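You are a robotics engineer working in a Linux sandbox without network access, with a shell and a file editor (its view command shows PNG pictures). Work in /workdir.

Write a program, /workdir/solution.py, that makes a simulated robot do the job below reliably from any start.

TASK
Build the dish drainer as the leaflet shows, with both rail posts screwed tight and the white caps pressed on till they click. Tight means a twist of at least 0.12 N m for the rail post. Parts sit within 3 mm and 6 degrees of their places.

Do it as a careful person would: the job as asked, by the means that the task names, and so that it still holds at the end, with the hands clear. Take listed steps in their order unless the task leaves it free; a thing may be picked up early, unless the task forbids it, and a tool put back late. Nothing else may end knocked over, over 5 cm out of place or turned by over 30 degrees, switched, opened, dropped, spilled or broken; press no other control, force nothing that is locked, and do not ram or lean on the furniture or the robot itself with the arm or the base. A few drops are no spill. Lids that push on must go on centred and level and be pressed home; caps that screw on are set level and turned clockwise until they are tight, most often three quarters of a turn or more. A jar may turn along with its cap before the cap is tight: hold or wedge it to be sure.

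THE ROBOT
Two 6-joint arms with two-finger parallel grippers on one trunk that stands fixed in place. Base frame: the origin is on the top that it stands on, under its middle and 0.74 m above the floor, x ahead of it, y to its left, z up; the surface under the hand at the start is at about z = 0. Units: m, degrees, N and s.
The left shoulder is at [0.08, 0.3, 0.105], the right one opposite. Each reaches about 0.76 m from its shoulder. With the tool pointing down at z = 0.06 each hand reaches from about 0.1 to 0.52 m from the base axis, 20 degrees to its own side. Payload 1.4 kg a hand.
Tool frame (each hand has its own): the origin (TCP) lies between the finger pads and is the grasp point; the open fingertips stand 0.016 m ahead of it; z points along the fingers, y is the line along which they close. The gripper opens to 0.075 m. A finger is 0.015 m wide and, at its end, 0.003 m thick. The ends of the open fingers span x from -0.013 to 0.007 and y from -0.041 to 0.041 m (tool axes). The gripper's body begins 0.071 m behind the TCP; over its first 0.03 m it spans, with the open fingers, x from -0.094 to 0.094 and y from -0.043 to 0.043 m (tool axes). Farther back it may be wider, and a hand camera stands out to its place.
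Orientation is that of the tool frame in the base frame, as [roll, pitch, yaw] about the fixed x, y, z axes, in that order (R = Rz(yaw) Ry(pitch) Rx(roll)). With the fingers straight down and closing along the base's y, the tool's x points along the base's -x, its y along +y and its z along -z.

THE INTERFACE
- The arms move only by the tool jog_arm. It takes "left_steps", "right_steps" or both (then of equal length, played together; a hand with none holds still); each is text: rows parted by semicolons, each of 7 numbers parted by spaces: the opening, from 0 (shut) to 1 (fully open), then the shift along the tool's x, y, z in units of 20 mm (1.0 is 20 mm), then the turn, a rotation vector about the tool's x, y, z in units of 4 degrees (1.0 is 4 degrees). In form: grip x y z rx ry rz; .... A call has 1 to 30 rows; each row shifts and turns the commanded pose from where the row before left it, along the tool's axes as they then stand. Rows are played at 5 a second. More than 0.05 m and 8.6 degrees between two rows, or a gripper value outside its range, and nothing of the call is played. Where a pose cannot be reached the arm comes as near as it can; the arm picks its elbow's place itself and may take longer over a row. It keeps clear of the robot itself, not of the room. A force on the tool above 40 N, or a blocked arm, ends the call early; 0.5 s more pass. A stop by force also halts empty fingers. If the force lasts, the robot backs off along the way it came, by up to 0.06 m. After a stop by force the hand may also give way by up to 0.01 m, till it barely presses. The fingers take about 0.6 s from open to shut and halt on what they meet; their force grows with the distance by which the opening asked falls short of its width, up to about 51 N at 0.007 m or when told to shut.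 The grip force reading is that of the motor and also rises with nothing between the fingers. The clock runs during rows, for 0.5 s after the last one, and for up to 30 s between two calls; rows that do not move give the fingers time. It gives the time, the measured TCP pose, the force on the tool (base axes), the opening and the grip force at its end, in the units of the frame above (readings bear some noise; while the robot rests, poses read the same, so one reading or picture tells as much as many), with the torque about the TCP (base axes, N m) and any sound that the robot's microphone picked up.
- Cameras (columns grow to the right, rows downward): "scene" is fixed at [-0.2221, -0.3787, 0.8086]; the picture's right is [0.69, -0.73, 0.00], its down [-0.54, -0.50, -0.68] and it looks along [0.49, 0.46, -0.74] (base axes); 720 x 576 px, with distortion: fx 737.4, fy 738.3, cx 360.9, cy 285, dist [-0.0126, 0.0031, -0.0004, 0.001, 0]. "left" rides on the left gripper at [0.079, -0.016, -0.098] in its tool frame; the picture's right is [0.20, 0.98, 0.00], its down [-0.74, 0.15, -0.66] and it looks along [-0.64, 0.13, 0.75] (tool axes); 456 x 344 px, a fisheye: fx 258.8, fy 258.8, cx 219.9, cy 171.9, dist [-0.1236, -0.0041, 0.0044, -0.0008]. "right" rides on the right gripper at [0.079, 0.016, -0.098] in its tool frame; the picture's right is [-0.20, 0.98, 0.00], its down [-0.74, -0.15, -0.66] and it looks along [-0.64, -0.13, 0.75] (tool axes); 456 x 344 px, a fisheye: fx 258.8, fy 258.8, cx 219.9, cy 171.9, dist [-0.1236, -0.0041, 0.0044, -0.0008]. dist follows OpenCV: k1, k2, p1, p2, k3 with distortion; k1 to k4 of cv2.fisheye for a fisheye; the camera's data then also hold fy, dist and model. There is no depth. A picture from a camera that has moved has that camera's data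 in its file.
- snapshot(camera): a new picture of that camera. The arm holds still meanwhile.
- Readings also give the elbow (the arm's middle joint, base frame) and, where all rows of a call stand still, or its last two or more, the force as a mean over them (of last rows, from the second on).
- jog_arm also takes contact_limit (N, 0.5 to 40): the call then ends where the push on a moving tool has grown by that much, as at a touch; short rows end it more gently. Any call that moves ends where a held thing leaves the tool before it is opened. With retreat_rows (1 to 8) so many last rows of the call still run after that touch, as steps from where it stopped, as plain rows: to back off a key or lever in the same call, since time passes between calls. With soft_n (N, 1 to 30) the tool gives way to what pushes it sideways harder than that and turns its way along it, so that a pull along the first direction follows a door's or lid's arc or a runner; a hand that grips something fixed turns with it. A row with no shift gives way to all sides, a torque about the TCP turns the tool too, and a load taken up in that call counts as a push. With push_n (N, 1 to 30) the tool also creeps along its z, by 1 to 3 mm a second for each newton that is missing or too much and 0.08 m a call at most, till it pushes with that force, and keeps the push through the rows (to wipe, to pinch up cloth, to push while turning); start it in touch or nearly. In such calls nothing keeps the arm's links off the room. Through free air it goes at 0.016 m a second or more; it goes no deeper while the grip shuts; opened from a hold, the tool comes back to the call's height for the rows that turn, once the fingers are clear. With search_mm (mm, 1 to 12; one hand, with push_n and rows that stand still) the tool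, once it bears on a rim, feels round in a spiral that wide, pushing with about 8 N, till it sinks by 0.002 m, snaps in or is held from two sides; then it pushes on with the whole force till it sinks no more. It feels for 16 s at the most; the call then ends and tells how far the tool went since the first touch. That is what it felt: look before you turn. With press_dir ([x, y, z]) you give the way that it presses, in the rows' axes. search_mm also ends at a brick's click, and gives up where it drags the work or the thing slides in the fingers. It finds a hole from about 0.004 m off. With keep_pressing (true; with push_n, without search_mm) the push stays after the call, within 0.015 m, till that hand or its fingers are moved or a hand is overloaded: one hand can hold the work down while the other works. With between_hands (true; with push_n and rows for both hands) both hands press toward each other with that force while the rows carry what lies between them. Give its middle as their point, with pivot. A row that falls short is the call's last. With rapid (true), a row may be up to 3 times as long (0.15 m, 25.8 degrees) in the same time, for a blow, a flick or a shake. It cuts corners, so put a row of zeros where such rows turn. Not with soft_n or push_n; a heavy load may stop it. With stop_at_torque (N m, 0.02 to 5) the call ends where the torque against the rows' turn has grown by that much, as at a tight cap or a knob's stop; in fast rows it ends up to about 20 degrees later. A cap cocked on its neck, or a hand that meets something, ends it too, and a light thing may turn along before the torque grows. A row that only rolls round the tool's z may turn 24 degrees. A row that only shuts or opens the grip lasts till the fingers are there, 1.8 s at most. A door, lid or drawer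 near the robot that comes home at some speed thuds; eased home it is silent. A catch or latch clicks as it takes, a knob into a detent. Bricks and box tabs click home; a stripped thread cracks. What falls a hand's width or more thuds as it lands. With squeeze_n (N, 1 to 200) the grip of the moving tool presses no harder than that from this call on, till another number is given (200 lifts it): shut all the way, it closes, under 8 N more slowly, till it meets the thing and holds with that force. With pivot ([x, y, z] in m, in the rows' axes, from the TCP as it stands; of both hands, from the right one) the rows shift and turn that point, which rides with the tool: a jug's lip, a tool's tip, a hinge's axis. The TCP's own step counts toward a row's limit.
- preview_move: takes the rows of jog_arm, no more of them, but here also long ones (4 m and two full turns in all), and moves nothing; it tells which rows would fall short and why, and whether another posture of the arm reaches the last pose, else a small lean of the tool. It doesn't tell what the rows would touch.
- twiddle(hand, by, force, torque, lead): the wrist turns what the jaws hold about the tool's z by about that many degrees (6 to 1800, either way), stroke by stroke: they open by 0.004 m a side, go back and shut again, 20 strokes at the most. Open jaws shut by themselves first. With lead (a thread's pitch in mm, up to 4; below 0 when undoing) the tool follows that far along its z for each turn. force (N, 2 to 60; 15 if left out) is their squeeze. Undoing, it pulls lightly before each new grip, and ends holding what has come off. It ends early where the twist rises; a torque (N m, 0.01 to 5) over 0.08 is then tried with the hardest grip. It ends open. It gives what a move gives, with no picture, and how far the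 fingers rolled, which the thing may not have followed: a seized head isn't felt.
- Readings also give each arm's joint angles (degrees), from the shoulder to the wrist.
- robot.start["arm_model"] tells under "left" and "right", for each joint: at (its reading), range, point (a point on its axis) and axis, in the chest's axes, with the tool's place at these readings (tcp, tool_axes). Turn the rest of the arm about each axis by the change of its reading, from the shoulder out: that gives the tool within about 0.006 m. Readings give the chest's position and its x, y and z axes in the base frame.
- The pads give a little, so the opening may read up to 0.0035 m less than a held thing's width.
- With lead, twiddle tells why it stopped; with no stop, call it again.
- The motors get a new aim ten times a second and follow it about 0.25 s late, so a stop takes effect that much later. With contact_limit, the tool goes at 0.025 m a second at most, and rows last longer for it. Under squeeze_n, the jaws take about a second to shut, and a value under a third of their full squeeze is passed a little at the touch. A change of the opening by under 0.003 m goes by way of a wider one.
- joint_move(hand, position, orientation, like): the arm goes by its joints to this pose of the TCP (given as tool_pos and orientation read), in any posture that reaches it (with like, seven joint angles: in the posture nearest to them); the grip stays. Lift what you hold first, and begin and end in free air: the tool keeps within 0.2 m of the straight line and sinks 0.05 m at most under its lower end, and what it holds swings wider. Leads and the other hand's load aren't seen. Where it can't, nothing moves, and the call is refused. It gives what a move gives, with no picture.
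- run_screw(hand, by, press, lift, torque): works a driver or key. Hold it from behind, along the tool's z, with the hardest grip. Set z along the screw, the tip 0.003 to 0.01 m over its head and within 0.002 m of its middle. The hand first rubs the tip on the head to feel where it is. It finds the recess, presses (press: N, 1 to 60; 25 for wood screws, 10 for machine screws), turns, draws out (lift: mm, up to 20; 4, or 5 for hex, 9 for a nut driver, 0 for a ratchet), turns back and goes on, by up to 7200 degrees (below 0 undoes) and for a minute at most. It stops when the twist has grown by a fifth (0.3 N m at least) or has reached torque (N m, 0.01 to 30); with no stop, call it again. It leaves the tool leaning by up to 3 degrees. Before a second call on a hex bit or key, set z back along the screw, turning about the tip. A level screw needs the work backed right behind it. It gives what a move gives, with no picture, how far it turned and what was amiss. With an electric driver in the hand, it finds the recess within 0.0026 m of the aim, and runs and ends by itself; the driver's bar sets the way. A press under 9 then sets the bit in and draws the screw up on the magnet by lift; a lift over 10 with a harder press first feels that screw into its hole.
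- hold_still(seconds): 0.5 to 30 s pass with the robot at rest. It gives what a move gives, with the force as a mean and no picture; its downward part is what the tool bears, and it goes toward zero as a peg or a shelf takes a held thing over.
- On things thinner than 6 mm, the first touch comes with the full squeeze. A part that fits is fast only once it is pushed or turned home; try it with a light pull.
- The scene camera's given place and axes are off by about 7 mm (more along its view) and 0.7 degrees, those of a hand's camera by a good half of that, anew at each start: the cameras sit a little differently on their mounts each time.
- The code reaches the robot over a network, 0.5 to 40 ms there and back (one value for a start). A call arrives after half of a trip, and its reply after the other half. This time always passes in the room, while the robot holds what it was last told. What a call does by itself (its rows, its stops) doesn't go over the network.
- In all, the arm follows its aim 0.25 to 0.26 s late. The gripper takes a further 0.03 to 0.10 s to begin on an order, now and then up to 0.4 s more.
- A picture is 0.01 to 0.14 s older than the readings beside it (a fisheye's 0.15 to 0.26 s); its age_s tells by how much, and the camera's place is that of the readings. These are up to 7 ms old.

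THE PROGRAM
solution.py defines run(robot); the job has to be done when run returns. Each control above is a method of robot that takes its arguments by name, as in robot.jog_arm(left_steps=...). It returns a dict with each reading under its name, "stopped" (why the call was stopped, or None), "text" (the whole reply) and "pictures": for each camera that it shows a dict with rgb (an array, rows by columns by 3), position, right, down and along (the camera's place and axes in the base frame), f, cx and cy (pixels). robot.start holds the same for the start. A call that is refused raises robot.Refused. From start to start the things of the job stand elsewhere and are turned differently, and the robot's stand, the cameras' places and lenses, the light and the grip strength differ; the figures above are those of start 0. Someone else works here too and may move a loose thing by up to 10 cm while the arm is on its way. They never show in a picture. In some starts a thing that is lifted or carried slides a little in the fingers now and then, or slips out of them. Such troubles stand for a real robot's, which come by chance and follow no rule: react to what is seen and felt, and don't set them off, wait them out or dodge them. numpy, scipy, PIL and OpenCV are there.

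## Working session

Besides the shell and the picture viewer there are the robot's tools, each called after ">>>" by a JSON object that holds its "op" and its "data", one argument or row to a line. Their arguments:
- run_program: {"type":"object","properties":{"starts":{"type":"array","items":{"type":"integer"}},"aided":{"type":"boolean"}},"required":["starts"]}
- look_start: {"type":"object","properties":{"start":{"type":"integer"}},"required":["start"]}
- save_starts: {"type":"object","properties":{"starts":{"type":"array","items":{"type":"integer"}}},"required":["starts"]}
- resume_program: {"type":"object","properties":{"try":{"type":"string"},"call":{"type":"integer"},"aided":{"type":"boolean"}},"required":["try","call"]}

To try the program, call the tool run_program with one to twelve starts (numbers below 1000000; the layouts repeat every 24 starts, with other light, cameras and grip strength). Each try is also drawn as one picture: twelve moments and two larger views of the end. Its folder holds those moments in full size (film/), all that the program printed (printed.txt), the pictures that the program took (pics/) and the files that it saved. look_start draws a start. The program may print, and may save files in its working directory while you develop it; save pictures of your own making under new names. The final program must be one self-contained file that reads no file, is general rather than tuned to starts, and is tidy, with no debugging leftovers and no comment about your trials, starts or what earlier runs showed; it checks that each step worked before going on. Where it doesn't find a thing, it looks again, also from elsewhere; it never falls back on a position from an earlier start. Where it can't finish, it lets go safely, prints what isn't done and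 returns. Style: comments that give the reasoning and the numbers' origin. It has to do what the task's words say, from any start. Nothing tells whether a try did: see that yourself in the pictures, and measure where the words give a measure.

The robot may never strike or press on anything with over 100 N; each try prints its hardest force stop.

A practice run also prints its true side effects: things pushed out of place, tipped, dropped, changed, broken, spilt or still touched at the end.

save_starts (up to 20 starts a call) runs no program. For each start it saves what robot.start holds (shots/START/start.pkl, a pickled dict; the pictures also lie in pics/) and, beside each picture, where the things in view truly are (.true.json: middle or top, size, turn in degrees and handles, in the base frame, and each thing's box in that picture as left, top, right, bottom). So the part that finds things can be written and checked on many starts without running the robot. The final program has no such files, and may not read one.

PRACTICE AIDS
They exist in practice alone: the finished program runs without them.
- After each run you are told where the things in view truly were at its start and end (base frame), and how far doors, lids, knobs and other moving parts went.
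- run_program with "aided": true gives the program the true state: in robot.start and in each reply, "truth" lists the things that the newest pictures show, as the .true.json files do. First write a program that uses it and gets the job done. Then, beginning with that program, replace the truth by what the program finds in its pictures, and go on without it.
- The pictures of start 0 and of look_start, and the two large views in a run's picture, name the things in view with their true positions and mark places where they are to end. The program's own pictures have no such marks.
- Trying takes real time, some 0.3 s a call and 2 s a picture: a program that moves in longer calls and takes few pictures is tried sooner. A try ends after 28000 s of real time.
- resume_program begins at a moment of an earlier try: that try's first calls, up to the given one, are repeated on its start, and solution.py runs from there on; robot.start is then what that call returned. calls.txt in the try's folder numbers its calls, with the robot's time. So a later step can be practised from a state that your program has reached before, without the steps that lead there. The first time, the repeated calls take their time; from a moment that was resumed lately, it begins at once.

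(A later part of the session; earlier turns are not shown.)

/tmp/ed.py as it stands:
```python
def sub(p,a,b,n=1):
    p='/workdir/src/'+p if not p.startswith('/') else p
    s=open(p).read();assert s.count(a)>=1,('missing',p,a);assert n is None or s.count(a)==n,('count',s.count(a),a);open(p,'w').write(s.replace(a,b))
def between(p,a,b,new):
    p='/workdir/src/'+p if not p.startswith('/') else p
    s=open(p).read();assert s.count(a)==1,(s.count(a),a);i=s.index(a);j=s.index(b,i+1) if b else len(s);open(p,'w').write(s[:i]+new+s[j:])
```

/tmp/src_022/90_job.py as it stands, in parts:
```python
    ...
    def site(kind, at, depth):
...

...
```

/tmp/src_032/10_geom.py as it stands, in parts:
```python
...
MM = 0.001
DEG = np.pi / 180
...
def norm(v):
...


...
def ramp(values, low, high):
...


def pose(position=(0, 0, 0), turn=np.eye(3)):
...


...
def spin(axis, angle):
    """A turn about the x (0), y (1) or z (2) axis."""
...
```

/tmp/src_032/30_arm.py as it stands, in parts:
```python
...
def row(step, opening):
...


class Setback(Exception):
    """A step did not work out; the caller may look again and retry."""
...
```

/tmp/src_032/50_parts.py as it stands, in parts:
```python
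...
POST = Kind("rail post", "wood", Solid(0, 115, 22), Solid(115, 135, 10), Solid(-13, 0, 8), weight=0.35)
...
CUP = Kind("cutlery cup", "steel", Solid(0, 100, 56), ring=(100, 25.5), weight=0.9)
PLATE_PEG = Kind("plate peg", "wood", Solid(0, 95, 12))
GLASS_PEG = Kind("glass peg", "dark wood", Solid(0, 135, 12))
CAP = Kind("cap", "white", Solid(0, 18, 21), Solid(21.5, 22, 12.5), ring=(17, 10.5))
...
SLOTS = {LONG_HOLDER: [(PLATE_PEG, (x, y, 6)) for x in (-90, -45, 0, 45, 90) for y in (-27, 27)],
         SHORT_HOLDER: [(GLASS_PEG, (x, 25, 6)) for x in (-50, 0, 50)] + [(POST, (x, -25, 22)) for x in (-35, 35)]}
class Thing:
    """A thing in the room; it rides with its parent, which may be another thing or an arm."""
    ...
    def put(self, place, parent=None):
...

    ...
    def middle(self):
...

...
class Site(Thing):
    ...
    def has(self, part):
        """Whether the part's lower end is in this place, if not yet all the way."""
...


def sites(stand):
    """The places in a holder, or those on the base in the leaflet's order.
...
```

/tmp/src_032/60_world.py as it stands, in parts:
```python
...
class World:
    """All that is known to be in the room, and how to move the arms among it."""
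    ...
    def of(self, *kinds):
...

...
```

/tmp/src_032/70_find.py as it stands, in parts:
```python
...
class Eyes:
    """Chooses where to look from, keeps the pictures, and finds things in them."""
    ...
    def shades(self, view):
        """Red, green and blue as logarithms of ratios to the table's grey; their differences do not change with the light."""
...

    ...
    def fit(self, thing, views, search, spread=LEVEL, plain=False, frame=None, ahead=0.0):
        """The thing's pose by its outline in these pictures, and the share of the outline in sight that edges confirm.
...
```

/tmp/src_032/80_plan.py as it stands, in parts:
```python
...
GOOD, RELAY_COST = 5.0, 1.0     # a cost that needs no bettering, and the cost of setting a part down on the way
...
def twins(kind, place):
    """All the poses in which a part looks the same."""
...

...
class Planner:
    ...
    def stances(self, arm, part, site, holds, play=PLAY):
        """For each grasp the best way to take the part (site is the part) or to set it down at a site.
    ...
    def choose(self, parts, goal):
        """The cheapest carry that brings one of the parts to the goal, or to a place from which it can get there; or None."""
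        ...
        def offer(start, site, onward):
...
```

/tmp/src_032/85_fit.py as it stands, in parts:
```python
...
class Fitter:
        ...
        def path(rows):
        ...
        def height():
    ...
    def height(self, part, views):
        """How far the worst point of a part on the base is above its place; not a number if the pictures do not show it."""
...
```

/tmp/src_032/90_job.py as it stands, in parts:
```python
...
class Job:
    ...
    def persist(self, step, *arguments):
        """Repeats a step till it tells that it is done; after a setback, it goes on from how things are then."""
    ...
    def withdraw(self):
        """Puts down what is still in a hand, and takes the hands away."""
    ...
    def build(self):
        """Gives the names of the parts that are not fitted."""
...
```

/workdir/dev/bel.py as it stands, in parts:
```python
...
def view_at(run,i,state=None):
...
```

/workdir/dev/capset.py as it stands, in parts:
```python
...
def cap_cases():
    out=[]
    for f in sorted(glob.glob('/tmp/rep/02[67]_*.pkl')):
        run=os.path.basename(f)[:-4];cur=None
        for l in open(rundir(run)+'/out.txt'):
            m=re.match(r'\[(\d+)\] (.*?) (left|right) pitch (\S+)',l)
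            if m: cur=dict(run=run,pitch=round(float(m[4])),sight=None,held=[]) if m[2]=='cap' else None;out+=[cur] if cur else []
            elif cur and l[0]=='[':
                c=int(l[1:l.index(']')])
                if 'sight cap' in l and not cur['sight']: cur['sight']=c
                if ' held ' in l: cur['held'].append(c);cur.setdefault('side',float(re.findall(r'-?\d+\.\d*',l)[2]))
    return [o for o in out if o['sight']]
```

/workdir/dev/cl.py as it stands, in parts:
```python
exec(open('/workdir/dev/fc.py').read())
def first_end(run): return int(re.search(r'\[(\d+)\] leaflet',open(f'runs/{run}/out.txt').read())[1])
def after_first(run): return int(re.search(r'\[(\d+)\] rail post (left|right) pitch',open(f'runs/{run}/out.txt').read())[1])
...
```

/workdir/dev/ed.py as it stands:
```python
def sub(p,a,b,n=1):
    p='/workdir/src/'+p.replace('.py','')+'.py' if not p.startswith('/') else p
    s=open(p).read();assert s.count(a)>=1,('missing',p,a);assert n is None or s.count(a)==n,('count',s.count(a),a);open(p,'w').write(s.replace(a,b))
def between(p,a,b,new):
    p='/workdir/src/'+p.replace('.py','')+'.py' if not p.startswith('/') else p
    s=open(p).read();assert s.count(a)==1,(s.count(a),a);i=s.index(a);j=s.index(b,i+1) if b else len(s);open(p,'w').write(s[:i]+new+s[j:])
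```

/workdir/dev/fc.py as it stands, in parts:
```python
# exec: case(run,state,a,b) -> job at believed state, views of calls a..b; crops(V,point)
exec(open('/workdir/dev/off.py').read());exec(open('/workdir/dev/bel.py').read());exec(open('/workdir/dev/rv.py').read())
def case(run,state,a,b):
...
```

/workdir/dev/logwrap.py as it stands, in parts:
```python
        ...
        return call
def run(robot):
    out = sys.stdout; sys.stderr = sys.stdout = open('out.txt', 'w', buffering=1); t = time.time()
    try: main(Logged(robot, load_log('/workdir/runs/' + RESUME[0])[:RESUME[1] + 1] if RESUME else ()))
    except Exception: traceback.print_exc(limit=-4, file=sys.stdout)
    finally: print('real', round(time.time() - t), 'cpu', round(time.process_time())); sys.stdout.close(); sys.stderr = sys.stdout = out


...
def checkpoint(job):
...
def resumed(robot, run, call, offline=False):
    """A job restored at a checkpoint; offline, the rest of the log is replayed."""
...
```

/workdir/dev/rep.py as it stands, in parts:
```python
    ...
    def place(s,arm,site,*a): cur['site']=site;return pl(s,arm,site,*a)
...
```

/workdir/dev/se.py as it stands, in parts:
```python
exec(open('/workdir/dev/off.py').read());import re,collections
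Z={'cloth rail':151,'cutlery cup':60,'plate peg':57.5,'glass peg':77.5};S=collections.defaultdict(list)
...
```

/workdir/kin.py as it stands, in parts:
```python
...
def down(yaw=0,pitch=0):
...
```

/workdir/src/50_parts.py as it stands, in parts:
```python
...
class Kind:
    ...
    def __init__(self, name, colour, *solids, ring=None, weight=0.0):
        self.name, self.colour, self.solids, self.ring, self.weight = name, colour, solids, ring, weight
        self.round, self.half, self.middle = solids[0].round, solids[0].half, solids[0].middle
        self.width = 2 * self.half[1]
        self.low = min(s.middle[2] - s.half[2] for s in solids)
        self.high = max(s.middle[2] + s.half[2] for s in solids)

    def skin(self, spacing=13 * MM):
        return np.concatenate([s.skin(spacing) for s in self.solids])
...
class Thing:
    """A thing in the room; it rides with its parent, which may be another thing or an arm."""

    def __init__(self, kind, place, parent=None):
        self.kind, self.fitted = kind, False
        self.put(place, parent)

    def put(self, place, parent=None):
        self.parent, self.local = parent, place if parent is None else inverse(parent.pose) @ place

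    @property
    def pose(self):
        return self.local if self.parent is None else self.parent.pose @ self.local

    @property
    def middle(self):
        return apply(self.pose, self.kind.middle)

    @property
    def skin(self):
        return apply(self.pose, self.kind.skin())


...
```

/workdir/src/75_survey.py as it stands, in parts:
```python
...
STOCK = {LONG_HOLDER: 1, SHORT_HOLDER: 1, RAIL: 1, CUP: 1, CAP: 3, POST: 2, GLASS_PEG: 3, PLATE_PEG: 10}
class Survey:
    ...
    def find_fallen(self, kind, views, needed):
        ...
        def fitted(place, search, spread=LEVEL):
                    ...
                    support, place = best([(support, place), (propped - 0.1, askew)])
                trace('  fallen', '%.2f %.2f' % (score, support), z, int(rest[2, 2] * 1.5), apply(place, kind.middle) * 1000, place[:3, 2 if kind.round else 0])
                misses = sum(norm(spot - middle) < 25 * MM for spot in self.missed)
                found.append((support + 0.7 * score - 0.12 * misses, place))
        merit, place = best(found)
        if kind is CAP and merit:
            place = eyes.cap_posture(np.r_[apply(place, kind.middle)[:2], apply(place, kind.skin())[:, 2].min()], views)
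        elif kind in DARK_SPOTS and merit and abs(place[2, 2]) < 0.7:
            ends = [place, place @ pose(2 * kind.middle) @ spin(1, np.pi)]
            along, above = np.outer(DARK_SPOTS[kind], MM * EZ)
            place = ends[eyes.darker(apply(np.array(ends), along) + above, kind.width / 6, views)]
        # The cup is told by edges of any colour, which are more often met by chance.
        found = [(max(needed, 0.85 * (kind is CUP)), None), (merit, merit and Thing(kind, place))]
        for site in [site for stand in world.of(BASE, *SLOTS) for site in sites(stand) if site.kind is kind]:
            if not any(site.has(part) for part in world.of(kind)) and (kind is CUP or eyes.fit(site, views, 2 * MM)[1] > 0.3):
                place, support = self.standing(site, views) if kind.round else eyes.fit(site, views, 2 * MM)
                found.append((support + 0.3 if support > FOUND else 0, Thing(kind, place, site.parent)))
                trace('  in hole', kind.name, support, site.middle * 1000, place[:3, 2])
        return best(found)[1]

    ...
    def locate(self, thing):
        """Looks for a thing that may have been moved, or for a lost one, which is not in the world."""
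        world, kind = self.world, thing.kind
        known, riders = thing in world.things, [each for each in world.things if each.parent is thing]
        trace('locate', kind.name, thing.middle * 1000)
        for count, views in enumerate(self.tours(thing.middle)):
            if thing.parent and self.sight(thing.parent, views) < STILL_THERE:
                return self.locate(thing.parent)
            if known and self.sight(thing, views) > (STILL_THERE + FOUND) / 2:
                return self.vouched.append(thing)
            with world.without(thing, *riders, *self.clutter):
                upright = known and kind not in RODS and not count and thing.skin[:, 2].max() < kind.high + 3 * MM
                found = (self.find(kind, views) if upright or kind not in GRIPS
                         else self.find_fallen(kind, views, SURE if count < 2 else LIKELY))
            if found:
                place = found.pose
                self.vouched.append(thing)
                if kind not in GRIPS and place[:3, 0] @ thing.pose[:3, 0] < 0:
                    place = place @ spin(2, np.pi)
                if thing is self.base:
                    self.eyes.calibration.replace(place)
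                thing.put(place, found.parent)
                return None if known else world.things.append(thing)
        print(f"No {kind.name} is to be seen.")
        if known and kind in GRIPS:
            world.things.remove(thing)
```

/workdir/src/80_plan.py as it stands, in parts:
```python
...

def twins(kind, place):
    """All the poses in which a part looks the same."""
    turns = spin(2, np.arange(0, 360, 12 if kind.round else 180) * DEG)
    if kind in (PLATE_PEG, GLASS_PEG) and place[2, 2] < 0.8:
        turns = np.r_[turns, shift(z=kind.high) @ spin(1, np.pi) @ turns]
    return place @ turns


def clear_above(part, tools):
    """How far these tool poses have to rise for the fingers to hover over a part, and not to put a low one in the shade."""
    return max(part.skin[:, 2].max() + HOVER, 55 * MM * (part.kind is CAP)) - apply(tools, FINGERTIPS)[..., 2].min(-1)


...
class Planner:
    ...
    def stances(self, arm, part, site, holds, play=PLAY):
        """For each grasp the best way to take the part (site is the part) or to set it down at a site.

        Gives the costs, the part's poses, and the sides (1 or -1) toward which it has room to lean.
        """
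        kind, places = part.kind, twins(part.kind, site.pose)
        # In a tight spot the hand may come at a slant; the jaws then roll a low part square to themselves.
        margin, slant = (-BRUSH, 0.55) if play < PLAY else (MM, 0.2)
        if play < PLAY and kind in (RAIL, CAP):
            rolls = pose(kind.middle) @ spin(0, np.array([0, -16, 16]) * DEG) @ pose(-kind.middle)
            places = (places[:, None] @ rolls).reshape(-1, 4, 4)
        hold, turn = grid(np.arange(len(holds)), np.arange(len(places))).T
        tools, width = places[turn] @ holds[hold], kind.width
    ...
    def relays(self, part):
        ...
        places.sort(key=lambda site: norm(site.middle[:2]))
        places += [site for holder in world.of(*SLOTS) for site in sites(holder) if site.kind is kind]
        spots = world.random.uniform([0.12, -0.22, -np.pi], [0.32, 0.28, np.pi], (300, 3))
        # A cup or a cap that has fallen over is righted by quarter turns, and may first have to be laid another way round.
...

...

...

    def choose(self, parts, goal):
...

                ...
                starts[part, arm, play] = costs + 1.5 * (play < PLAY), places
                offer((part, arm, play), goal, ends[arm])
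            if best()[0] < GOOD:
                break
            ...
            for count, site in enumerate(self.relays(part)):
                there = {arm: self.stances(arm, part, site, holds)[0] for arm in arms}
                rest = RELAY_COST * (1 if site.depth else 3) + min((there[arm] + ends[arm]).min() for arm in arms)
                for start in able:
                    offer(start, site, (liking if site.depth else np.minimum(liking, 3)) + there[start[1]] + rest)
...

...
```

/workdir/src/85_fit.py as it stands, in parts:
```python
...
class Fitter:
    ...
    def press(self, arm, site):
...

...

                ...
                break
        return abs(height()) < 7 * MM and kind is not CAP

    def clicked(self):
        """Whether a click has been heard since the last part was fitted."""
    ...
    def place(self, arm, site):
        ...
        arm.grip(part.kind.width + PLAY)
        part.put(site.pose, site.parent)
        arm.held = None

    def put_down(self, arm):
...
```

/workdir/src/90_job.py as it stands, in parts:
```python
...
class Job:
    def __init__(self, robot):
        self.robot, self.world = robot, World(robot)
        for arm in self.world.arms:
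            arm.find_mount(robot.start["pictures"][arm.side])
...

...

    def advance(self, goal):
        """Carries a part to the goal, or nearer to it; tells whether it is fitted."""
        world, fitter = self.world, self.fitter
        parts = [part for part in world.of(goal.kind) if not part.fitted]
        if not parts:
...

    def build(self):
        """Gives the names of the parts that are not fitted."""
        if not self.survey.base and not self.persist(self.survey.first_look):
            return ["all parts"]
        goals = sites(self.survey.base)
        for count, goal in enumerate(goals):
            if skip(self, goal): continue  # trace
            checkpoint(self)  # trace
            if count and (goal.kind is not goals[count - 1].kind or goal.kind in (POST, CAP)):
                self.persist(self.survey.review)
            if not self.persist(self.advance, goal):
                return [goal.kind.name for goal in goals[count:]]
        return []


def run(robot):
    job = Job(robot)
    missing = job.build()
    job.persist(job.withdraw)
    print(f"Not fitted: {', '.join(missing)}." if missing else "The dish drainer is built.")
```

```bash
cd /workdir && python3 - <<'E'
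exec(open('dev/ed.py').read())
sub('50_parts','''    """A thing in the room; it rides with its parent, which may be another thing or an arm."""

    def __init__(self, kind, place, parent=None):
        self.kind, self.fitted = kind, False
''','''    """A thing in the room; it rides with its parent, which may be another thing or an arm.

    A peg's ends look alike. Its sense is 1 if its top is where its pose says, -1 if it is not, and 0 if that is unknown.
    """

    def __init__(self, kind, place, parent=None, sense=1):
        self.kind, self.sense, self.fitted = kind, sense, False
''')
sub('50_parts','''        self.high = max(s.middle[2] + s.half[2] for s in solids)
''','''        self.high = max(s.middle[2] + s.half[2] for s in solids)
        self.end_over_end = pose(2 * self.middle) @ spin(1, np.pi)
''')
sub('75_survey','ends = [place, place @ pose(2 * kind.middle) @ spin(1, np.pi)]','ends = [place, place @ kind.end_over_end]')
sub('75_survey','''        found = [(max(needed, 0.85 * (kind is CUP)), None), (merit, merit and Thing(kind, place))]
''','''        found = [(max(needed, 0.85 * (kind is CUP)), None),
                 (merit, merit and Thing(kind, place, sense=int(kind not in (PLATE_PEG, GLASS_PEG))))]
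''')
sub('75_survey','''                thing.put(place, found.parent)
''','''                thing.put(place, found.parent)
                thing.sense *= found.sense
''')
between('80_plan','def twins','def clear_above','''def twins(part, place):
    """All the poses that are as good as this one for a part."""
    turns = spin(2, np.arange(0, 360, 12 if part.kind.round else 180) * DEG)
    if not part.sense and place[2, 2] < 0.8:
        turns = np.r_[turns, part.kind.end_over_end @ turns]
    return place @ turns


''')
sub('80_plan','twins(part.kind, site.pose)','twins(part, site.pose)')
sub('80_plan','''        places += [site for holder in world.of(*SLOTS) for site in sites(holder) if site.kind is kind]
''','''        places += [site for holder in world.of(*SLOTS) for site in sites(holder) if site.kind is kind and part.sense >= 0]
''')
sub('80_plan','''                offer((part, arm, play), goal, ends[arm])
''','''                offer((part, arm, play), goal, ends[arm] if part.sense >= 0 else np.inf)
''')
sub('80_plan','''                there = {arm: self.stances(arm, part, site, holds)[0] for arm in arms}
                rest = RELAY_COST * (1 if site.depth else 3) + min((there[arm] + ends[arm]).min() for arm in arms)
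''','''                there = again = {arm: self.stances(arm, part, site, holds)[0] for arm in arms}
                if part.sense < 0:
                    again = {arm: self.stances(arm, part, site, kind.end_over_end @ holds)[0] for arm in arms}
                rest = RELAY_COST * (1 if site.depth else 3) + min((again[arm] + ends[arm]).min() for arm in arms)
''')
sub('85_fit','''                break
        return abs(height()) < 7 * MM and kind is not CAP
''','''                break
        if kind is CAP and abs(height()) < 4 * MM:
            # Only a peg's top holds a cap, so one that goes home without a click speaks for the peg being upside down.
            peg = min(self.world.of(GLASS_PEG), key=lambda each: norm(each.middle - site.middle))
            peg.sense = max(peg.sense - 1, -1)
            if peg.sense < 0:
                peg.fitted = False
                raise Setback("the cap does not click on this end of the glass peg")
        return abs(height()) < 7 * MM and kind is not CAP
''')
sub('85_fit','''        part.put(site.pose, site.parent)
        arm.held = None
''','''        part.put(site.pose @ part.kind.end_over_end if part.sense < 0 else site.pose, site.parent)
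        part.sense, arm.held = abs(part.sense), None
''')
sub('90_job','''        self.robot, self.world = robot, World(robot)
''','''        self.robot, self.world, self.goals = robot, World(robot), []
''')
sub('90_job','''    def advance(self, goal):
        """Carries a part to the goal, or nearer to it; tells whether it is fitted."""
        world, fitter = self.world, self.fitter
''','''    def due(self):
        """The places that have no fitted part, in the leaflet's order."""
        return [goal for goal in self.goals if not any(part.fitted and goal.has(part) for part in self.world.of(goal.kind))]

    def advance(self, goal):
        """Carries a part to the goal, or nearer to it; tells whether it is another goal's turn then."""
        world, fitter = self.world, self.fitter
        if goal is not self.due()[0]:
            return self.withdraw()
''')
between('90_job','    def build(self):','def run(','''    def build(self):
        """Gives the names of the parts that are not fitted."""
        if not self.survey.base and not self.persist(self.survey.first_look):
            return ["all parts"]
        self.goals, latest = sites(self.survey.base), None
        # Each glass peg may have to be turned over, and its cap to be brought again; twice at the most.
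        for _ in range(len(self.goals) + 4 * STOCK[GLASS_PEG]):
            if not self.due():
                break
            goal = self.due()[0]
            checkpoint(self)  # trace
            if latest and (goal.kind is not latest or goal.kind in (POST, CAP)):
                self.persist(self.survey.review)
            if not self.persist(self.advance, goal):
                break
            latest = goal.kind
        return [goal.kind.name for goal in self.due()]


''')
E
cat dev/logwrap.py; cat dev/rep.py; cat dev/d2.py
```

```text
import pickle, time, sys, os, glob, json, traceback
np.set_printoptions(precision=2, suppress=True, linewidth=200)
RESUME = None
ROBOT = []
def trace(*a): print('[%d]' % (len(ROBOT[-1].log) - 1) if ROBOT else '', *['%.2f' % x if isinstance(x, (float, np.floating)) else x for x in a])
def load_log(d):
    out = []
    with open(d + '/log.pkl', 'rb') as f:
        try:
            while True: out.append(pickle.load(f))
        except EOFError: pass
    if isinstance(out[0], list):
        out = out[0]; fs = sorted(glob.glob(d + '/pics/*.png'), key=lambda f: int(os.path.basename(f).split('_')[0]))
        def P(f): return dict(json.load(open(f[:-4] + '.json')), rgb=np.fromfile(f, np.uint8))
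        out[0][2]['pictures'] = {f.split('_')[-1][:-4]: P(f) for f in fs[:3]}; fs = fs[3:]
        for e in out:
            if e[0] == 'snapshot': e[2]['pictures'] = {e[1]['camera']: P(fs.pop(0))}
    return out
def pack(r): return dict(r, pictures={k: dict(p, rgb=cv2.imencode('.png', np.asarray(p['rgb'])[..., ::-1])[1]) for k, p in r.get('pictures', {}).items()})
def unpack(r): return dict(r, pictures={k: dict(p, rgb=cv2.imdecode(p['rgb'], 1)[..., ::-1].copy()) for k, p in r.get('pictures', {}).items()})
class End(BaseException): pass
class Logged:
    """Logs calls; first replays `past` (a loaded log)."""
    def __init__(s, robot, past=()):
        ROBOT.append(s); s.r = robot; s.past = past; s.log = []; s.f = open('log.pkl', 'wb') if robot else None
        s.Refused = robot.Refused if robot else type('Refused', (Exception,), {})
        s.start = unpack(past[0][2]) if past else robot.start
        s.add(past[0] if past else ('start', {}, pack(robot.start)))
    def add(s, e):
        s.log.append(e)
        if s.f: pickle.dump(e, s.f); s.f.flush()
    def __getattr__(s, name):
        if name.startswith('__'): raise AttributeError(name)
        def call(**kw):
            if len(s.log) < len(s.past):
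                e = s.past[len(s.log)]; assert e[0] == name, (len(s.log), e[0], name); s.add(e)
                if isinstance(e[2], str): raise s.Refused(e[2])
                if len(s.log) == len(s.past): print('--- live from here')
                return unpack(e[2])
            if not s.r: raise End()
            t = time.time()
            try: r = getattr(s.r, name)(**kw)
            except s.Refused as e:
                s.add((name, kw, str(e))); raise
            s.add((name, kw, dict(pack(r), real=time.time() - t)))
            return r
        return call
def run(robot):
    out = sys.stdout; sys.stderr = sys.stdout = open('out.txt', 'w', buffering=1); t = time.time()
    try: main(Logged(robot, load_log('/workdir/runs/' + RESUME[0])[:RESUME[1] + 1] if RESUME else ()))
    except Exception: traceback.print_exc(limit=-4, file=sys.stdout)
    finally: print('real', round(time.time() - t), 'cpu', round(time.process_time())); sys.stdout.close(); sys.stderr = sys.stdout = out


# ---- checkpoints: state_<call>.pkl
G = {}; FROM = None
def skip(job, goal): return False
def checkpoint(job):
    robot = ROBOT[-1] if ROBOT else None
    if not robot or not robot.r: return
    w, e = job.world, job.eyes; names = {id(v): k for k, v in globals().items() if isinstance(v, Kind)}
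    def T(t): return dict(kind=names.get(id(t.kind)) or [s.__dict__ for s in t.kind.solids], parent=w.things.index(t.parent) if t.parent in w.things else None, attrs={k: v for k, v in t.__dict__.items() if k not in ('kind', 'parent')})
    pickle.dump(dict(arms=[{k: v for k, v in a.__dict__.items() if k not in ('robot', 'held', 'reply')} for a in w.arms], things=[T(t) for t in w.things], unseen=[T(t) for t in w.unseen],
                     cal=(e.calibration.state, e.calibration.doubt), grey=[e.grey[a] for a in w.arms], rng=w.random.bit_generator.state), open('state_%d.pkl' % (len(robot.log) - 1), 'wb'))
def restore(job, run, call):
    d = pickle.load(open('/workdir/runs/%s/state_%d.pkl' % (run, call), 'rb')); w, e = job.world, job.eyes
    def T(t):
        if isinstance(t['kind'], str): kind = globals()[t['kind']]
        else:
            ss = [Solid(0, 1, 1) for _ in t['kind']]; [s.__dict__.update(x) for s, x in zip(ss, t['kind'])]; kind = Kind('obstacle', None, *ss)
        th = Thing(kind, pose()); th.__dict__.update(t['attrs']); return th
    w.things = [T(t) for t in d['things']]; w.unseen = [T(t) for t in d['unseen']]; w.table = w.things[0]; w.random.bit_generator.state = d['rng']
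    for th, t in zip(w.things, d['things']): th.parent = None if t['parent'] is None else w.things[t['parent']]
    for a, x, g in zip(w.arms, d['arms'], d['grey']): a.__dict__.update(x); e.grey[a] = g
    job.survey.base = w.of(BASE)[0]; e.calibration = Calibration(w.arms, pose()); e.calibration.state, e.calibration.doubt = d['cal']
def resumed(robot, run, call, offline=False):
    """A job restored at a checkpoint; offline, the rest of the log is replayed."""
    log = load_log('/workdir/runs/' + run); r = Logged(robot, log if offline else log[:call + 1])
    for x in log[1:call + 1]: r.add(x)
    job = G['j'] = Job(r); restore(job, run, call); return job
def main(robot):
    job = G['j'] = resumed(robot.r, *FROM) if FROM else Job(robot)
    missing = job.build(); job.persist(job.withdraw); trace('END missing', missing, job.world.arms[0].reply['clock'])
# python3 dev/rep.py RUN... : replays with the run's own solution.py; dumps the believed world before every call to /tmp/rep/RUN.pkl  (entry i = belief after digesting call i)
import sys,os,io,contextlib
os.makedirs('/tmp/rep',exist_ok=True)
for run_ in sys.argv[1:]:
    run_=os.path.basename(run_.rstrip('/'))
    g={'__name__':'x'};exec(open(f'/workdir/runs/{run_}/solution.py').read(),g);np=g['np']
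    log=g['load_log']('/workdir/runs/'+run_);B={};L=g['Logged'];add=L.add;cur={};F=g['Fitter'];pl=F.place
    names={id(v):k for k,v in g.items() if isinstance(v,g['Kind'])}
    def place(s,arm,site,*a): cur['site']=site;return pl(s,arm,site,*a)
    F.place=place
    def add2(s,e):
        j=g['G'].get('j')
        if j and j.survey.base:
            w=j.world
            B[len(s.log)-1]=dict(things=[(names.get(id(t.kind)) or [x.__dict__ for x in t.kind.solids],t.pose,t.fitted,w.things.index(t.parent) if t.parent in w.things else getattr(t.parent,'side',None)) for t in w.things],unseen=[t.pose[1,3]-0.5 for t in w.unseen],
                arms=[dict(q=a.q,error=a.error.copy(),mount=a.mount,width=a.width,opening=a.opening,aim=a.aim,strain=a.strain) for a in w.arms],site=cur['site'].pose if cur else None,grey=[j.eyes.grey.get(a) for a in w.arms],cal=(j.eyes.calibration.state.copy(),j.eyes.calibration.doubt.astype('f8')) if log[len(s.log)-1][0]=='snapshot' else None)
        add(s,e)
    L.add=add2
    with contextlib.redirect_stdout(io.StringIO()):
        try: g['main'](L(None,log))
        except g['End']: pass
        except AssertionError as e: print('diverged',e,file=sys.stderr)
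    g['pickle'].dump(B,open(f'/tmp/rep/{run_}.pkl','wb'));print(run_,len(B),len(log))


# drop and recover: short job, with parts let go in mid-carry
_jog, _approach = Arm.jog, Fitter.approach
def jog(arm, rows, **o):
    if G.get('drop') and arm.held:
        if len(rows) > G['drop']:
            k = G.pop('drop'); wide = '%.3f ' % min((arm.held.kind.width + .012) / .075, 1)
            _jog(arm, rows[:k] + [wide + r.split(' ', 1)[1] for r in rows[k:k + 2]] + [wide + '0 0 0 0 0 0'] * 2 + ['0 0 0 0 0 0 0'] * 4)
            trace('DROPPED', arm.held.kind.name, arm.held.middle * 1000)
            arm.aim, arm.strain = arm.q.copy(), np.zeros(6); arm.anchor(); raise Setback('dropped')
        G['drop'] = max(G['drop'] - len(rows), 2)
    _jog(arm, rows, **o)
def approach(s, arm, site, way):
    if arm.held.kind in G['todo']: G['todo'].remove(arm.held.kind); G['drop'] = int(G['rng'].integers(9, 18))
    try: return _approach(s, arm, site, way)
    finally: G.pop('drop', None)
Arm.jog, Fitter.approach = jog, approach
def main(robot):
    job = G['j'] = Job(robot); job.persist(job.survey.first_look); G['rng'] = np.random.default_rng(int(abs(job.survey.base.pose[1, 3]) * 1e5))
    goals, G['todo'] = sites(job.survey.base), []
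    for count in (0, 1, 2, 3, 4, 14, 17):
        goal = goals[count]; G['todo'] = [goal.kind] * bool(count); checkpoint(job)
        if count in (2, 17): job.persist(job.survey.review)
        if not job.persist(job.advance, goal):
            trace('GAVE UP', goal.kind.name); job.persist(job.withdraw)
            if count in (1, 14): break
    job.persist(job.withdraw); trace('END missing', max(a.reply['clock'] for a in job.world.arms))
TRIES = 10
```

```bash
cd /workdir && python3 - <<'E'
exec(open('dev/ed.py').read())
open('dev/k2.py','w').write('\n')
sub('/workdir/dev/d2.py',"goal = goals[count]; G","goal = goals[count]; job.goals = [goal]; G")
E
./build.sh dev/k2.py; cat dev/mw.py | head -50; cat > /tmp/a.py <<'E'
exec(open('dev/off.py').read())
job=resumed(None,'032_start68',813);w=job.world;pl=job.planner
job.goals=sites(job.survey.base);print([g.kind.name for g in job.due()])
for goal in job.goals[14:17]:
    peg=[p for p in w.of(GLASS_PEG) if goal.has(p)][0];peg.sense=-1
    for k in range(4):
        t=time.time();c=pl.choose([peg],goal)
        if not c: print('none');break
        print(c.arm.side,np.arctan2(c.hold[0,2],-c.hold[2,2])/DEG,pl.cost,c.site.middle*1000,c.site.pose[:3,2],time.time()-t)
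        peg.put(c.site.pose@GLASS_PEG.end_over_end if peg.sense<0 else c.site.pose,c.site.parent);peg.sense=1
        if c.site is goal: break
E
python3 /tmp/a.py
```

```text
exec(open('/workdir/dev/mock.py').read())
CAPS={1:[(120,71),(33,109),(532,-104)],2:[(100,114),(435,-173),(375,-265)],6:[(137,-120),(70,42),(451,-153)],9:[(185,-169),(102,-8),(235,-220)],13:[(205,-135),(12,-195),(31,-78)],17:[(151,50),(206,-24),(211,146)],19:[(105,83),(140,206),(242,-226)],8:[(181,95),(60,86),(103,172)],11:[(183,-230),(207,86),(145,-25)],16:[(134,211),(555,-115),(220,-119)],22:[(157,170),(131,117),(110,-44)],23:[(380,-77),(230,12),(66,-51)],0:[(175,50),(120,-10),(210,-130)]}
def mock_world(s):
    robot=Mock(s);w=World(robot);tr=truth(s)
    for a in w.arms: a.move(np.linspace(a.q,PARKED,11)[1:])
    P=lambda t,z=0:flat_pose(*t['centre'][:2],t['yaw']*DEG,z);get=lambda n:[t for t in tr if t['name']==n]
    base=w.add(Thing(BASE,P(get('drainer base')[0])));w.add(Thing(RAIL,P(get('cloth rail')[0])));w.add(Thing(CUP,P(get('cutlery cup')[0])))
    for kind,name in((LONG_HOLDER,'plate peg'),(SHORT_HOLDER,'glass peg')):
        ts=get(name);yaw=(ts[0]['yaw']+90)*DEG if ts else 0;c=apply(spin(2,-yaw),np.array([t['centre'] for t in ts] or [(.33,base.pose[1,3]-.25,0)]))
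        o=(c[:,0].min()+.09,c[:,1].min()+.027) if kind is LONG_HOLDER else (c[:,0].min()+.05,c[0,1]-.025)
        T=spin(2,yaw)@shift(*o) if s!=20 or kind is LONG_HOLDER else flat_pose(.3,-.233,0)
        h=w.add(Thing(kind,T));w.things+=[Thing(k,T@pose(np.array(at)*MM),h) for k,at in SLOTS[kind]]
    for x,y in CAPS.get(s,[]): w.add(Thing(CAP,shift(x*MM,y*MM)))
    x=apply(base.pose,BASE.skin())[:,0].max()+.015
    w.add(Thing(LEAFLET,shift(x,base.pose[1,3]+{13:-.08,23:-.03,2:-.05,17:.04,19:.04}.get(s,0))@spin(1,LEAFLET_LEAN)))
    w.unseen=[wall(max(.44,.02+max(apply(t.pose,t.kind.skin())[:,1].max() for t in w.things if t.kind.colour)))]
    return w,base
def plan_all(s):
    w,base=mock_world(s);pl=Planner(w);o=[];t=time.time()
    for g in sites(base):
        parts=sorted([p for p in w.of(g.kind) if not p.fitted],key=lambda p:norm(p.middle[:2]-[.15,.05]))
        txt=g.kind.name.split()[-1][:2] if g.kind not in(PLATE_PEG,GLASS_PEG) else g.kind.name[0]
        for leg in range(3*bool(parts)):
            try: part,arm,place,hold,op,site=pl.choose(parts,g);txt+="n"*int(op<g.kind.width+.015)
            except Setback: txt+=':FAIL';part,site=parts[0],g
            else: txt+=':%s%d@%d/%.0f'%(arm.side[0].upper(),round(np.arctan2(hold[0,2],-hold[2,2])/DEG),round(1000*apply(hold,PAD)[0 if g.kind is RAIL else 2]),pl.cost)
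            part.put(site.pose,site.parent);parts=[part]
            if site is g: part.fitted=True;break
        o.append(txt)
    print(s,*o,'%.0fs'%(time.time()-t),flush=True)
['cap', 'cap', 'cap']
left 58.00000000000001 16.25008798268368 [177.45 136.63   6.  ] [0.22 0.98 0.  ] 8.688877820968628
left 58.00000000000001 7.245220328643029 [ 262.21 -211.8    73.29] [ 0. -0.  1.] 2.251051664352417
right 25.999999999999996 2.5479750837224797 [306.02  -6.56  77.5 ] [0. 0. 1.] 0.8234889507293701
left -46.0 14.49245127344704 [164.85  38.08   6.  ] [0.28 0.96 0.  ] 7.145564794540405
left 66.0 6.4264604263920635 [231.72   3.66  77.5 ] [0. 0. 1.] 1.697096824645996
left 66.0 12.225188684004117 [172.59 188.61   6.  ] [0.64 0.77 0.  ] 6.1198410987854
right -46.0 4.927611051883071 [222.86 -60.74  77.5 ] [0. 0. 1.] 0.6681327819824219
```

```bash
cd /workdir && cat src/20_view.py | sed -n 60,151p; cat /tmp/rep032.txt; sleep 200; cat /tmp/rep032.txt
```

```text
            angles = np.linspace(0, 1.5, 1500)
            radii = (self.lens(np.stack([np.sin(angles), 0 * angles, np.cos(angles)], -1)) - self.centre) / self.focal
            t = np.interp(norm(m), radii[:, 0], angles)[..., None]
            d = np.concatenate([unit(m) * np.sin(t), np.cos(t)], -1)
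        else:
            d = np.concatenate([m, np.ones_like(m[..., :1])], -1)
            for _ in range(6):
                d[..., :2] += m - (self.lens(d) - self.centre) / self.focal
        return unit(d) @ self.pose[:3, :3].T

    def on_level(self, pixels, z):
        """Where the rays of these pixels come down to the height z."""
        d = self.rays(pixels)
        return self.eye + d * ((z - self.eye[2]) / np.minimum(d[..., 2], -1e-3))[..., None]


def sample(image, pixels):
    """Bilinear values of an image at pixels; a last axis of channels is kept."""
    at = [pixels[..., 1], pixels[..., 0]]
    if image.ndim == 2:
        return map_coordinates(image, at, order=1, mode="nearest")
    return np.stack([map_coordinates(image[..., c], at, order=1, mode="nearest") for c in range(image.shape[2])], -1)


def edge_normals(view, points, tangents, outward):
    """Pixels of outline points, and the picture's unit normals that point off the thing."""
    pixels = view.project(points)
    along = unit(view.project(points + 1e-4 * tangents) - pixels)
    normals = np.stack([along[..., 1], -along[..., 0]], -1)
    side = ((view.project(points + 1e-4 * outward) - pixels) * normals).sum(-1)
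    return pixels, normals * np.where(side < 0, -1, 1)[..., None]


def find_edges(view, pixels, normals, reach, likeness):
    """The offset along each normal of the best colour edge near by, and a weight from 0 to 1 for it.

    likeness is an image that is high on the thing; only edges at which it falls outward count.
    """
    steps = np.arange(-reach - 1.5, reach + 1.51, 0.5)
    line = pixels[:, None] + steps[:, None] * normals[:, None]
    colour = sample(view.smooth, line)
    slope = norm(colour[:, 2:] - colour[:, :-2])
    before, peak, after = slope[:, :-2], slope[:, 1:-1], slope[:, 2:]
    steps, line = steps[2:-2], line[:, 2:-2]
    merit = np.where((peak >= before) & (peak > after) & (peak > 3), peak / (peak + 15), 0)
    if likeness is not None:
        fall = sample(likeness, line - 2 * normals[:, None]) - sample(likeness, line + 2 * normals[:, None])
        merit = merit * np.clip(fall / 0.15, 0, 1)
    rows, best = np.arange(len(pixels)), (merit * np.exp(-(steps / reach) ** 2)).argmax(1)
    before, peak, after = before[rows, best], peak[rows, best], after[rows, best]
    offset = steps[best] + np.clip(0.25 * (after - before) / np.maximum(2 * peak - before - after, 1e-6), -0.5, 0.5)
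    return offset, merit[rows, best]


def fit_edges(view, outline, spread, likeness, reaches=(5, 3, 2, 1.5), start=None, usable=None):
    """Fits the numbers x of outline(x) -> (points, tangents, outward) to the picture's edges.

    spread is how far each number may be from zero. Gives x, what the edges alone tell about x
    (an information matrix), and for each usable outline point whether an edge confirms it.
    """
    x = np.zeros(len(spread)) if start is None else np.array(start, float)
    prior = np.diag(np.asarray(spread, float) ** -2)
    for reach in reaches:
        points, tangents, outward = outline(x)
        pixels, normals = edge_normals(view, points, tangents, outward)
        seen = view.shows(pixels) if usable is None else view.shows(pixels) & usable(points)
        offset, merit = find_edges(view, pixels, normals, reach, likeness)
        edges, merit = pixels + offset[:, None] * normals, merit * seen
        miss, J = jacobian(lambda y: ((view.project(outline(y)[0]) - edges) * normals).sum(1), x)
        step = np.zeros(len(x))
        for width in (reach, 0.5 * reach, 0.25 * reach, 0.25 * reach):
            weight = merit / (1 + ((miss + J @ step) / width) ** 2) ** 2 / EDGE_NOISE ** 2
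            information = J.T @ (weight[:, None] * J)
            step = -np.linalg.solve(information + prior, J.T @ (weight * miss) + prior @ x)
        x = x + step
    return x, information, ((np.abs(miss + J @ step) < 1.0) & (merit > 0.15))[seen]


def contrast(view, outline, shifts, likeness):
    """For each shift of an outline, how clearly the thing is inside it and something else outside."""
    points, tangents, outward = outline
    normals = edge_normals(view, points, tangents, outward)[1]
    pixels = view.project(points + shifts[:, None])
    if likeness is None:
        # Any edge that runs the outline's way counts.
        inside, outside, ahead, behind = [sample(view.smooth, pixels + 1.2 * way * step)
                                          for step in (normals, normals[:, ::-1] * [1, -1]) for way in (-1, 1)]
        edge = np.maximum(norm(inside - outside) - norm(ahead - behind), 0)
        fall = edge / (edge + 15) - 0.3
    else:
        fall = sample(likeness, pixels - 2 * normals) - sample(likeness, pixels + 2 * normals)
    return np.where(view.shows(pixels), np.clip(fall, -0.3, 0.6), -0.1 * (likeness is None)).sum(1)
032_start26 894 929
032_start25 886 921
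032_start30 912 947
032_start5 901 938
032_start37 1057 1095
```

```bash
cd /workdir && cat > dev/cs.py <<'E'
# cap sightings before a grip, for several likeness variants
exec(open('dev/off.py').read());exec(open('dev/bel.py').read())
import re
_l=Eyes.likeness
V={'old':lambda r,g,b:ramp(b,-.4,.8),'b':lambda r,g,b:np.minimum(b,.8)/1.2,'r':lambda r,g,b:np.minimum(r,.8)/1.2,'r2':lambda r,g,b:r*1.5,'g':lambda r,g,b:g,'rb':lambda r,g,b:1.5*(2*r-b)}
rows=[];ims=[]
for run in sorted(os.path.basename(f)[:-4] for f in glob.glob('/tmp/rep/03[02]*.pkl')+glob.glob('/tmp/rep/027*.pkl')):
    L=open(f'runs/{run}/out.txt').read().split('\n');seen=[]
    for a,b in zip(L,L[1:]):
        if re.search(r'cap (left|right) pitch',a) and 'sight cap' in b:
            i=int(b[1:b.index(']')]);job,v=view_at(run,i,i-1);p=np.array(re.findall(r'\[([^\]]*)\]',a)[1].split(),float)*MM
            if sum(norm(p-s)<.01 for s in seen)>1: continue
            seen.append(p)
            cap=min(job.world.of(CAP),key=lambda c:norm(c.middle-p));row=[]
            for k,f in V.items():
                Eyes.likeness=lambda s,v,c:f(*s.shades(v))
                T,s=job.eyes.fit(cap,[v],10*MM);row.append([s,*(T-cap.pose)[:2,3]*1000])
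            rows.append(row)
            if row[0][0]<.75: print(run[4:],i,*['%.2f %4.1f %4.1f |'%tuple(r) for r in row])
rows=np.array(rows);ok=rows[:,0,0]>=.75;print(list(V),len(rows),ok.sum());print(rows[ok,:,0].mean(0),rows[ok,:,0].min(0),norm(rows[ok,:,1:]).mean(0),norm(rows[ok,:,1:]).max(0))
E
python3 dev/cs.py
```

```text
start11 696 0.60  1.4  0.1 | 0.60  1.4  0.1 | 0.63  1.4  0.1 | 0.63  1.4  0.1 | 0.60  1.4  0.1 | 0.71  1.4  0.1 |
start11 759 0.26  7.2 -5.6 | 0.26  7.2 -5.6 | 0.49  0.5 -1.8 | 0.51  0.5 -1.8 | 0.49  0.5 -1.8 | 0.54  0.5 -1.8 |
start11 780 0.71 -2.1 -1.9 | 0.71 -2.2 -1.9 | 0.71 -2.2 -1.9 | 0.71 -2.2 -1.9 | 0.71 -2.2 -1.9 | 0.71 -2.2 -1.9 |
start16 678 0.66 -2.8  1.5 | 0.66 -2.8  1.5 | 0.71 -2.7  1.4 | 0.71 -2.7  1.4 | 0.71 -2.7  1.4 | 0.71 -2.7  1.4 |
start16 753 0.69 -0.3 -1.6 | 0.77 -0.4 -1.4 | 0.83 -0.4 -1.4 | 0.86 -0.4 -1.4 | 0.80 -0.4 -1.4 | 0.86 -0.4 -1.4 |
start16 783 0.71  0.4 -0.8 | 0.74  0.2 -0.7 | 0.74  0.2 -0.7 | 0.74  0.2 -0.7 | 0.74  0.2 -0.7 | 0.74  0.2 -0.7 |
start23 723 0.63  1.3 -1.3 | 0.63  1.3 -1.3 | 0.63  1.3 -1.4 | 0.63  1.3 -1.3 | 0.63  1.3 -1.4 | 0.63  1.3 -1.3 |
start23 765 0.49 -1.4 -1.0 | 0.69 -1.3 -1.0 | 0.71 -1.3 -1.0 | 0.71 -1.3 -1.0 | 0.71 -1.3 -1.0 | 0.71 -1.3 -1.0 |
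start3 706 0.66  2.5 -1.1 | 0.66  2.5 -1.1 | 0.69  2.5 -1.1 | 0.71  2.5 -1.1 | 0.69  2.5 -1.1 | 0.83  2.4 -0.9 |
start8 722 0.60 -2.9 -2.6 | 0.60 -2.9 -2.5 | 0.71 -2.7 -2.2 | 0.71 -2.7 -2.2 | 0.69 -2.7 -2.3 | 0.71 -2.7 -2.2 |
start8 752 0.69 -0.3 -1.2 | 0.69 -0.3 -1.2 | 0.69 -0.3 -1.2 | 0.69 -0.3 -1.2 | 0.69 -0.3 -1.2 | 0.69 -0.3 -1.2 |
start9 677 0.51 -7.5 -1.6 | 0.54 -7.3 -1.6 | 0.60 -7.2 -1.7 | 0.60 -7.2 -1.7 | 0.60 -7.2 -1.7 | 0.60 -7.2 -1.7 |
start9 738 0.66 -1.5  0.6 | 0.66 -1.5  0.6 | 0.74 -1.4  0.5 | 0.74 -1.4  0.5 | 0.74 -1.4  0.6 | 0.74 -1.4  0.5 |
start1 764 0.71  1.2 -1.4 | 0.71  1.2 -1.3 | 0.71  1.1 -1.3 | 0.74  1.1 -1.2 | 0.71  1.2 -1.3 | 0.89  1.1 -1.1 |
start1 795 0.51 -0.1 -2.7 | 0.51 -0.1 -2.7 | 0.54 -0.2 -2.5 | 0.66 -0.2 -2.4 | 0.51 -0.1 -2.6 | 0.69 -0.2 -2.4 |
start1 825 0.66 -0.3 -1.1 | 0.66 -0.3 -1.1 | 0.69 -0.4 -1.1 | 0.69 -0.4 -1.1 | 0.69 -0.4 -1.1 | 0.69 -0.4 -1.1 |
start12 718 0.71  0.1  0.6 | 0.71  0.1  0.6 | 0.74  0.1  0.6 | 0.74  0.1  0.5 | 0.71  0.1  0.6 | 0.86  0.1  0.6 |
start12 751 0.69  0.1 -1.4 | 0.69  0.1 -1.4 | 0.71  0.1 -1.4 | 0.74  0.1 -1.4 | 0.74  0.1 -1.4 | 0.86  0.0 -1.2 |
start16 747 0.54  0.6  0.5 | 0.54  0.6  0.5 | 0.69  0.8  0.2 | 0.71  0.8  0.2 | 0.60  0.8  0.3 | 0.71  0.8  0.2 |
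start16 807 0.57 -1.1  2.7 | 0.66 -1.0  2.7 | 0.74 -1.0  2.7 | 0.74 -1.0  2.7 | 0.71 -1.0  2.7 | 0.74 -1.0  2.7 |
start19 711 0.57  1.4  0.9 | 0.57  1.4  0.9 | 0.66  1.4  1.0 | 0.69  1.4  1.0 | 0.60  1.4  1.0 | 0.74  1.4  0.9 |
start20 825 0.69 -2.0  0.4 | 0.91 -2.2  0.6 | 0.91 -2.2  0.6 | 0.91 -2.2  0.6 | 0.91 -2.2  0.6 | 0.91 -2.2  0.6 |
start24 753 0.69  0.7  0.9 | 0.69  0.7  0.9 | 0.69  0.7  0.9 | 0.69  0.7  0.9 | 0.69  0.7  0.9 | 0.77  0.7  1.1 |
start24 789 0.71  0.6  0.6 | 0.71  0.6  0.6 | 0.71  0.9  0.5 | 0.71  0.9  0.5 | 0.71  0.9  0.5 | 0.71  0.9  0.5 |
start46 838 0.74 -0.7 -1.4 | 0.74 -0.7 -1.3 | 0.77 -0.6 -1.3 | 0.77 -0.6 -1.3 | 0.77 -0.6 -1.3 | 0.77 -0.6 -1.3 |
start5 776 0.00  0.0  0.0 | 0.14 -15.8 -6.9 | 0.17 -16.1 -2.1 | 0.17 -16.1 -4.1 | 0.00  2.5  8.5 | 0.00 -0.0  0.0 |
start8 750 0.40 -2.2 -1.0 | 0.46 -2.0 -0.8 | 0.49 -2.0 -0.7 | 0.57 -1.9 -0.6 | 0.51 -2.0 -0.7 | 0.60 -1.9 -0.6 |
start8 771 0.57 -1.9  0.1 | 0.71 -1.7  0.4 | 0.71 -1.7  0.4 | 0.71 -1.7  0.4 | 0.71 -1.7  0.4 | 0.71 -1.7  0.3 |
start8 800 0.60  0.1 -1.3 | 0.60  0.1 -1.3 | 0.63  0.2 -1.4 | 0.63  0.2 -1.4 | 0.63  0.2 -1.4 | 0.63  0.2 -1.4 |
start25 804 0.51  1.4 -1.2 | 0.51  1.4 -1.2 | 0.60  1.4 -1.3 | 0.74  1.4 -1.3 | 0.60  1.4 -1.3 | 0.86  1.3 -1.1 |
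start25 841 0.49  1.7 -3.4 | 0.49  1.7 -3.4 | 0.51  1.6 -3.4 | 0.51  1.6 -3.4 | 0.49  1.6 -3.3 | 0.60  1.6 -3.4 |
start25 879 0.14  0.2 -0.5 | 0.49  0.2 -0.4 | 0.54  0.3 -0.4 | 0.57  0.4 -0.4 | 0.51  0.3 -0.4 | 0.60  0.3 -0.4 |
start25 902 0.43 -1.4  3.1 | 0.54 -1.4  3.1 | 0.66 -1.4  3.1 | 0.71 -1.5  3.1 | 0.66 -1.4  3.1 | 0.71 -1.5  3.1 |
start26 889 0.00 -0.3 -7.3 | 0.00 -0.3 -7.3 | 0.00 -2.5 -9.7 | 0.06 -3.5 -9.4 | 0.00 -4.0 -6.7 | 0.14 -13.0 -6.8 |
start30 865 0.43 -0.1 -1.9 | 0.80 -0.4 -1.9 | 0.80 -0.4 -1.9 | 0.80 -0.4 -1.9 | 0.80 -0.4 -1.9 | 0.80 -0.4 -1.9 |
start30 889 0.74 -0.1  0.8 | 0.74 -0.1  0.8 | 0.74 -0.1  0.8 | 0.74 -0.1  0.8 | 0.74 -0.1  0.8 | 0.74 -0.1  0.8 |
start37 930 0.43  2.1  0.3 | 0.71  1.8  0.5 | 0.77  1.7  0.5 | 0.77  1.7  0.5 | 0.74  1.8  0.5 | 0.80  1.7  0.5 |
start37 955 0.29  7.2 -5.5 | 0.43 -1.3 -1.0 | 0.57 -1.4 -1.0 | 0.60 -1.4 -1.0 | 0.49 -1.3 -1.0 | 0.71 -1.4 -0.9 |
start5 872 0.31 -2.2 -2.4 | 0.66 -1.5 -0.9 | 0.66 -1.5 -0.9 | 0.66 -1.5 -0.9 | 0.66 -1.5 -0.9 | 0.69 -1.5 -0.9 |
start5 896 0.31 -2.8 -3.1 | 0.63 -2.6 -2.1 | 0.69 -2.5 -1.8 | 0.69 -2.5 -1.8 | 0.69 -2.5 -1.9 | 0.69 -2.5 -1.8 |
['old', 'b', 'r', 'r2', 'g', 'rb'] 85 45
[0.87 0.87 0.88 0.88 0.88 0.88] [0.77 0.77 0.77 0.77 0.77 0.77] [1.52 1.52 1.51 1.51 1.52 1.51] [4.25 4.25 4.2  4.2  4.2  4.2 ]
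```

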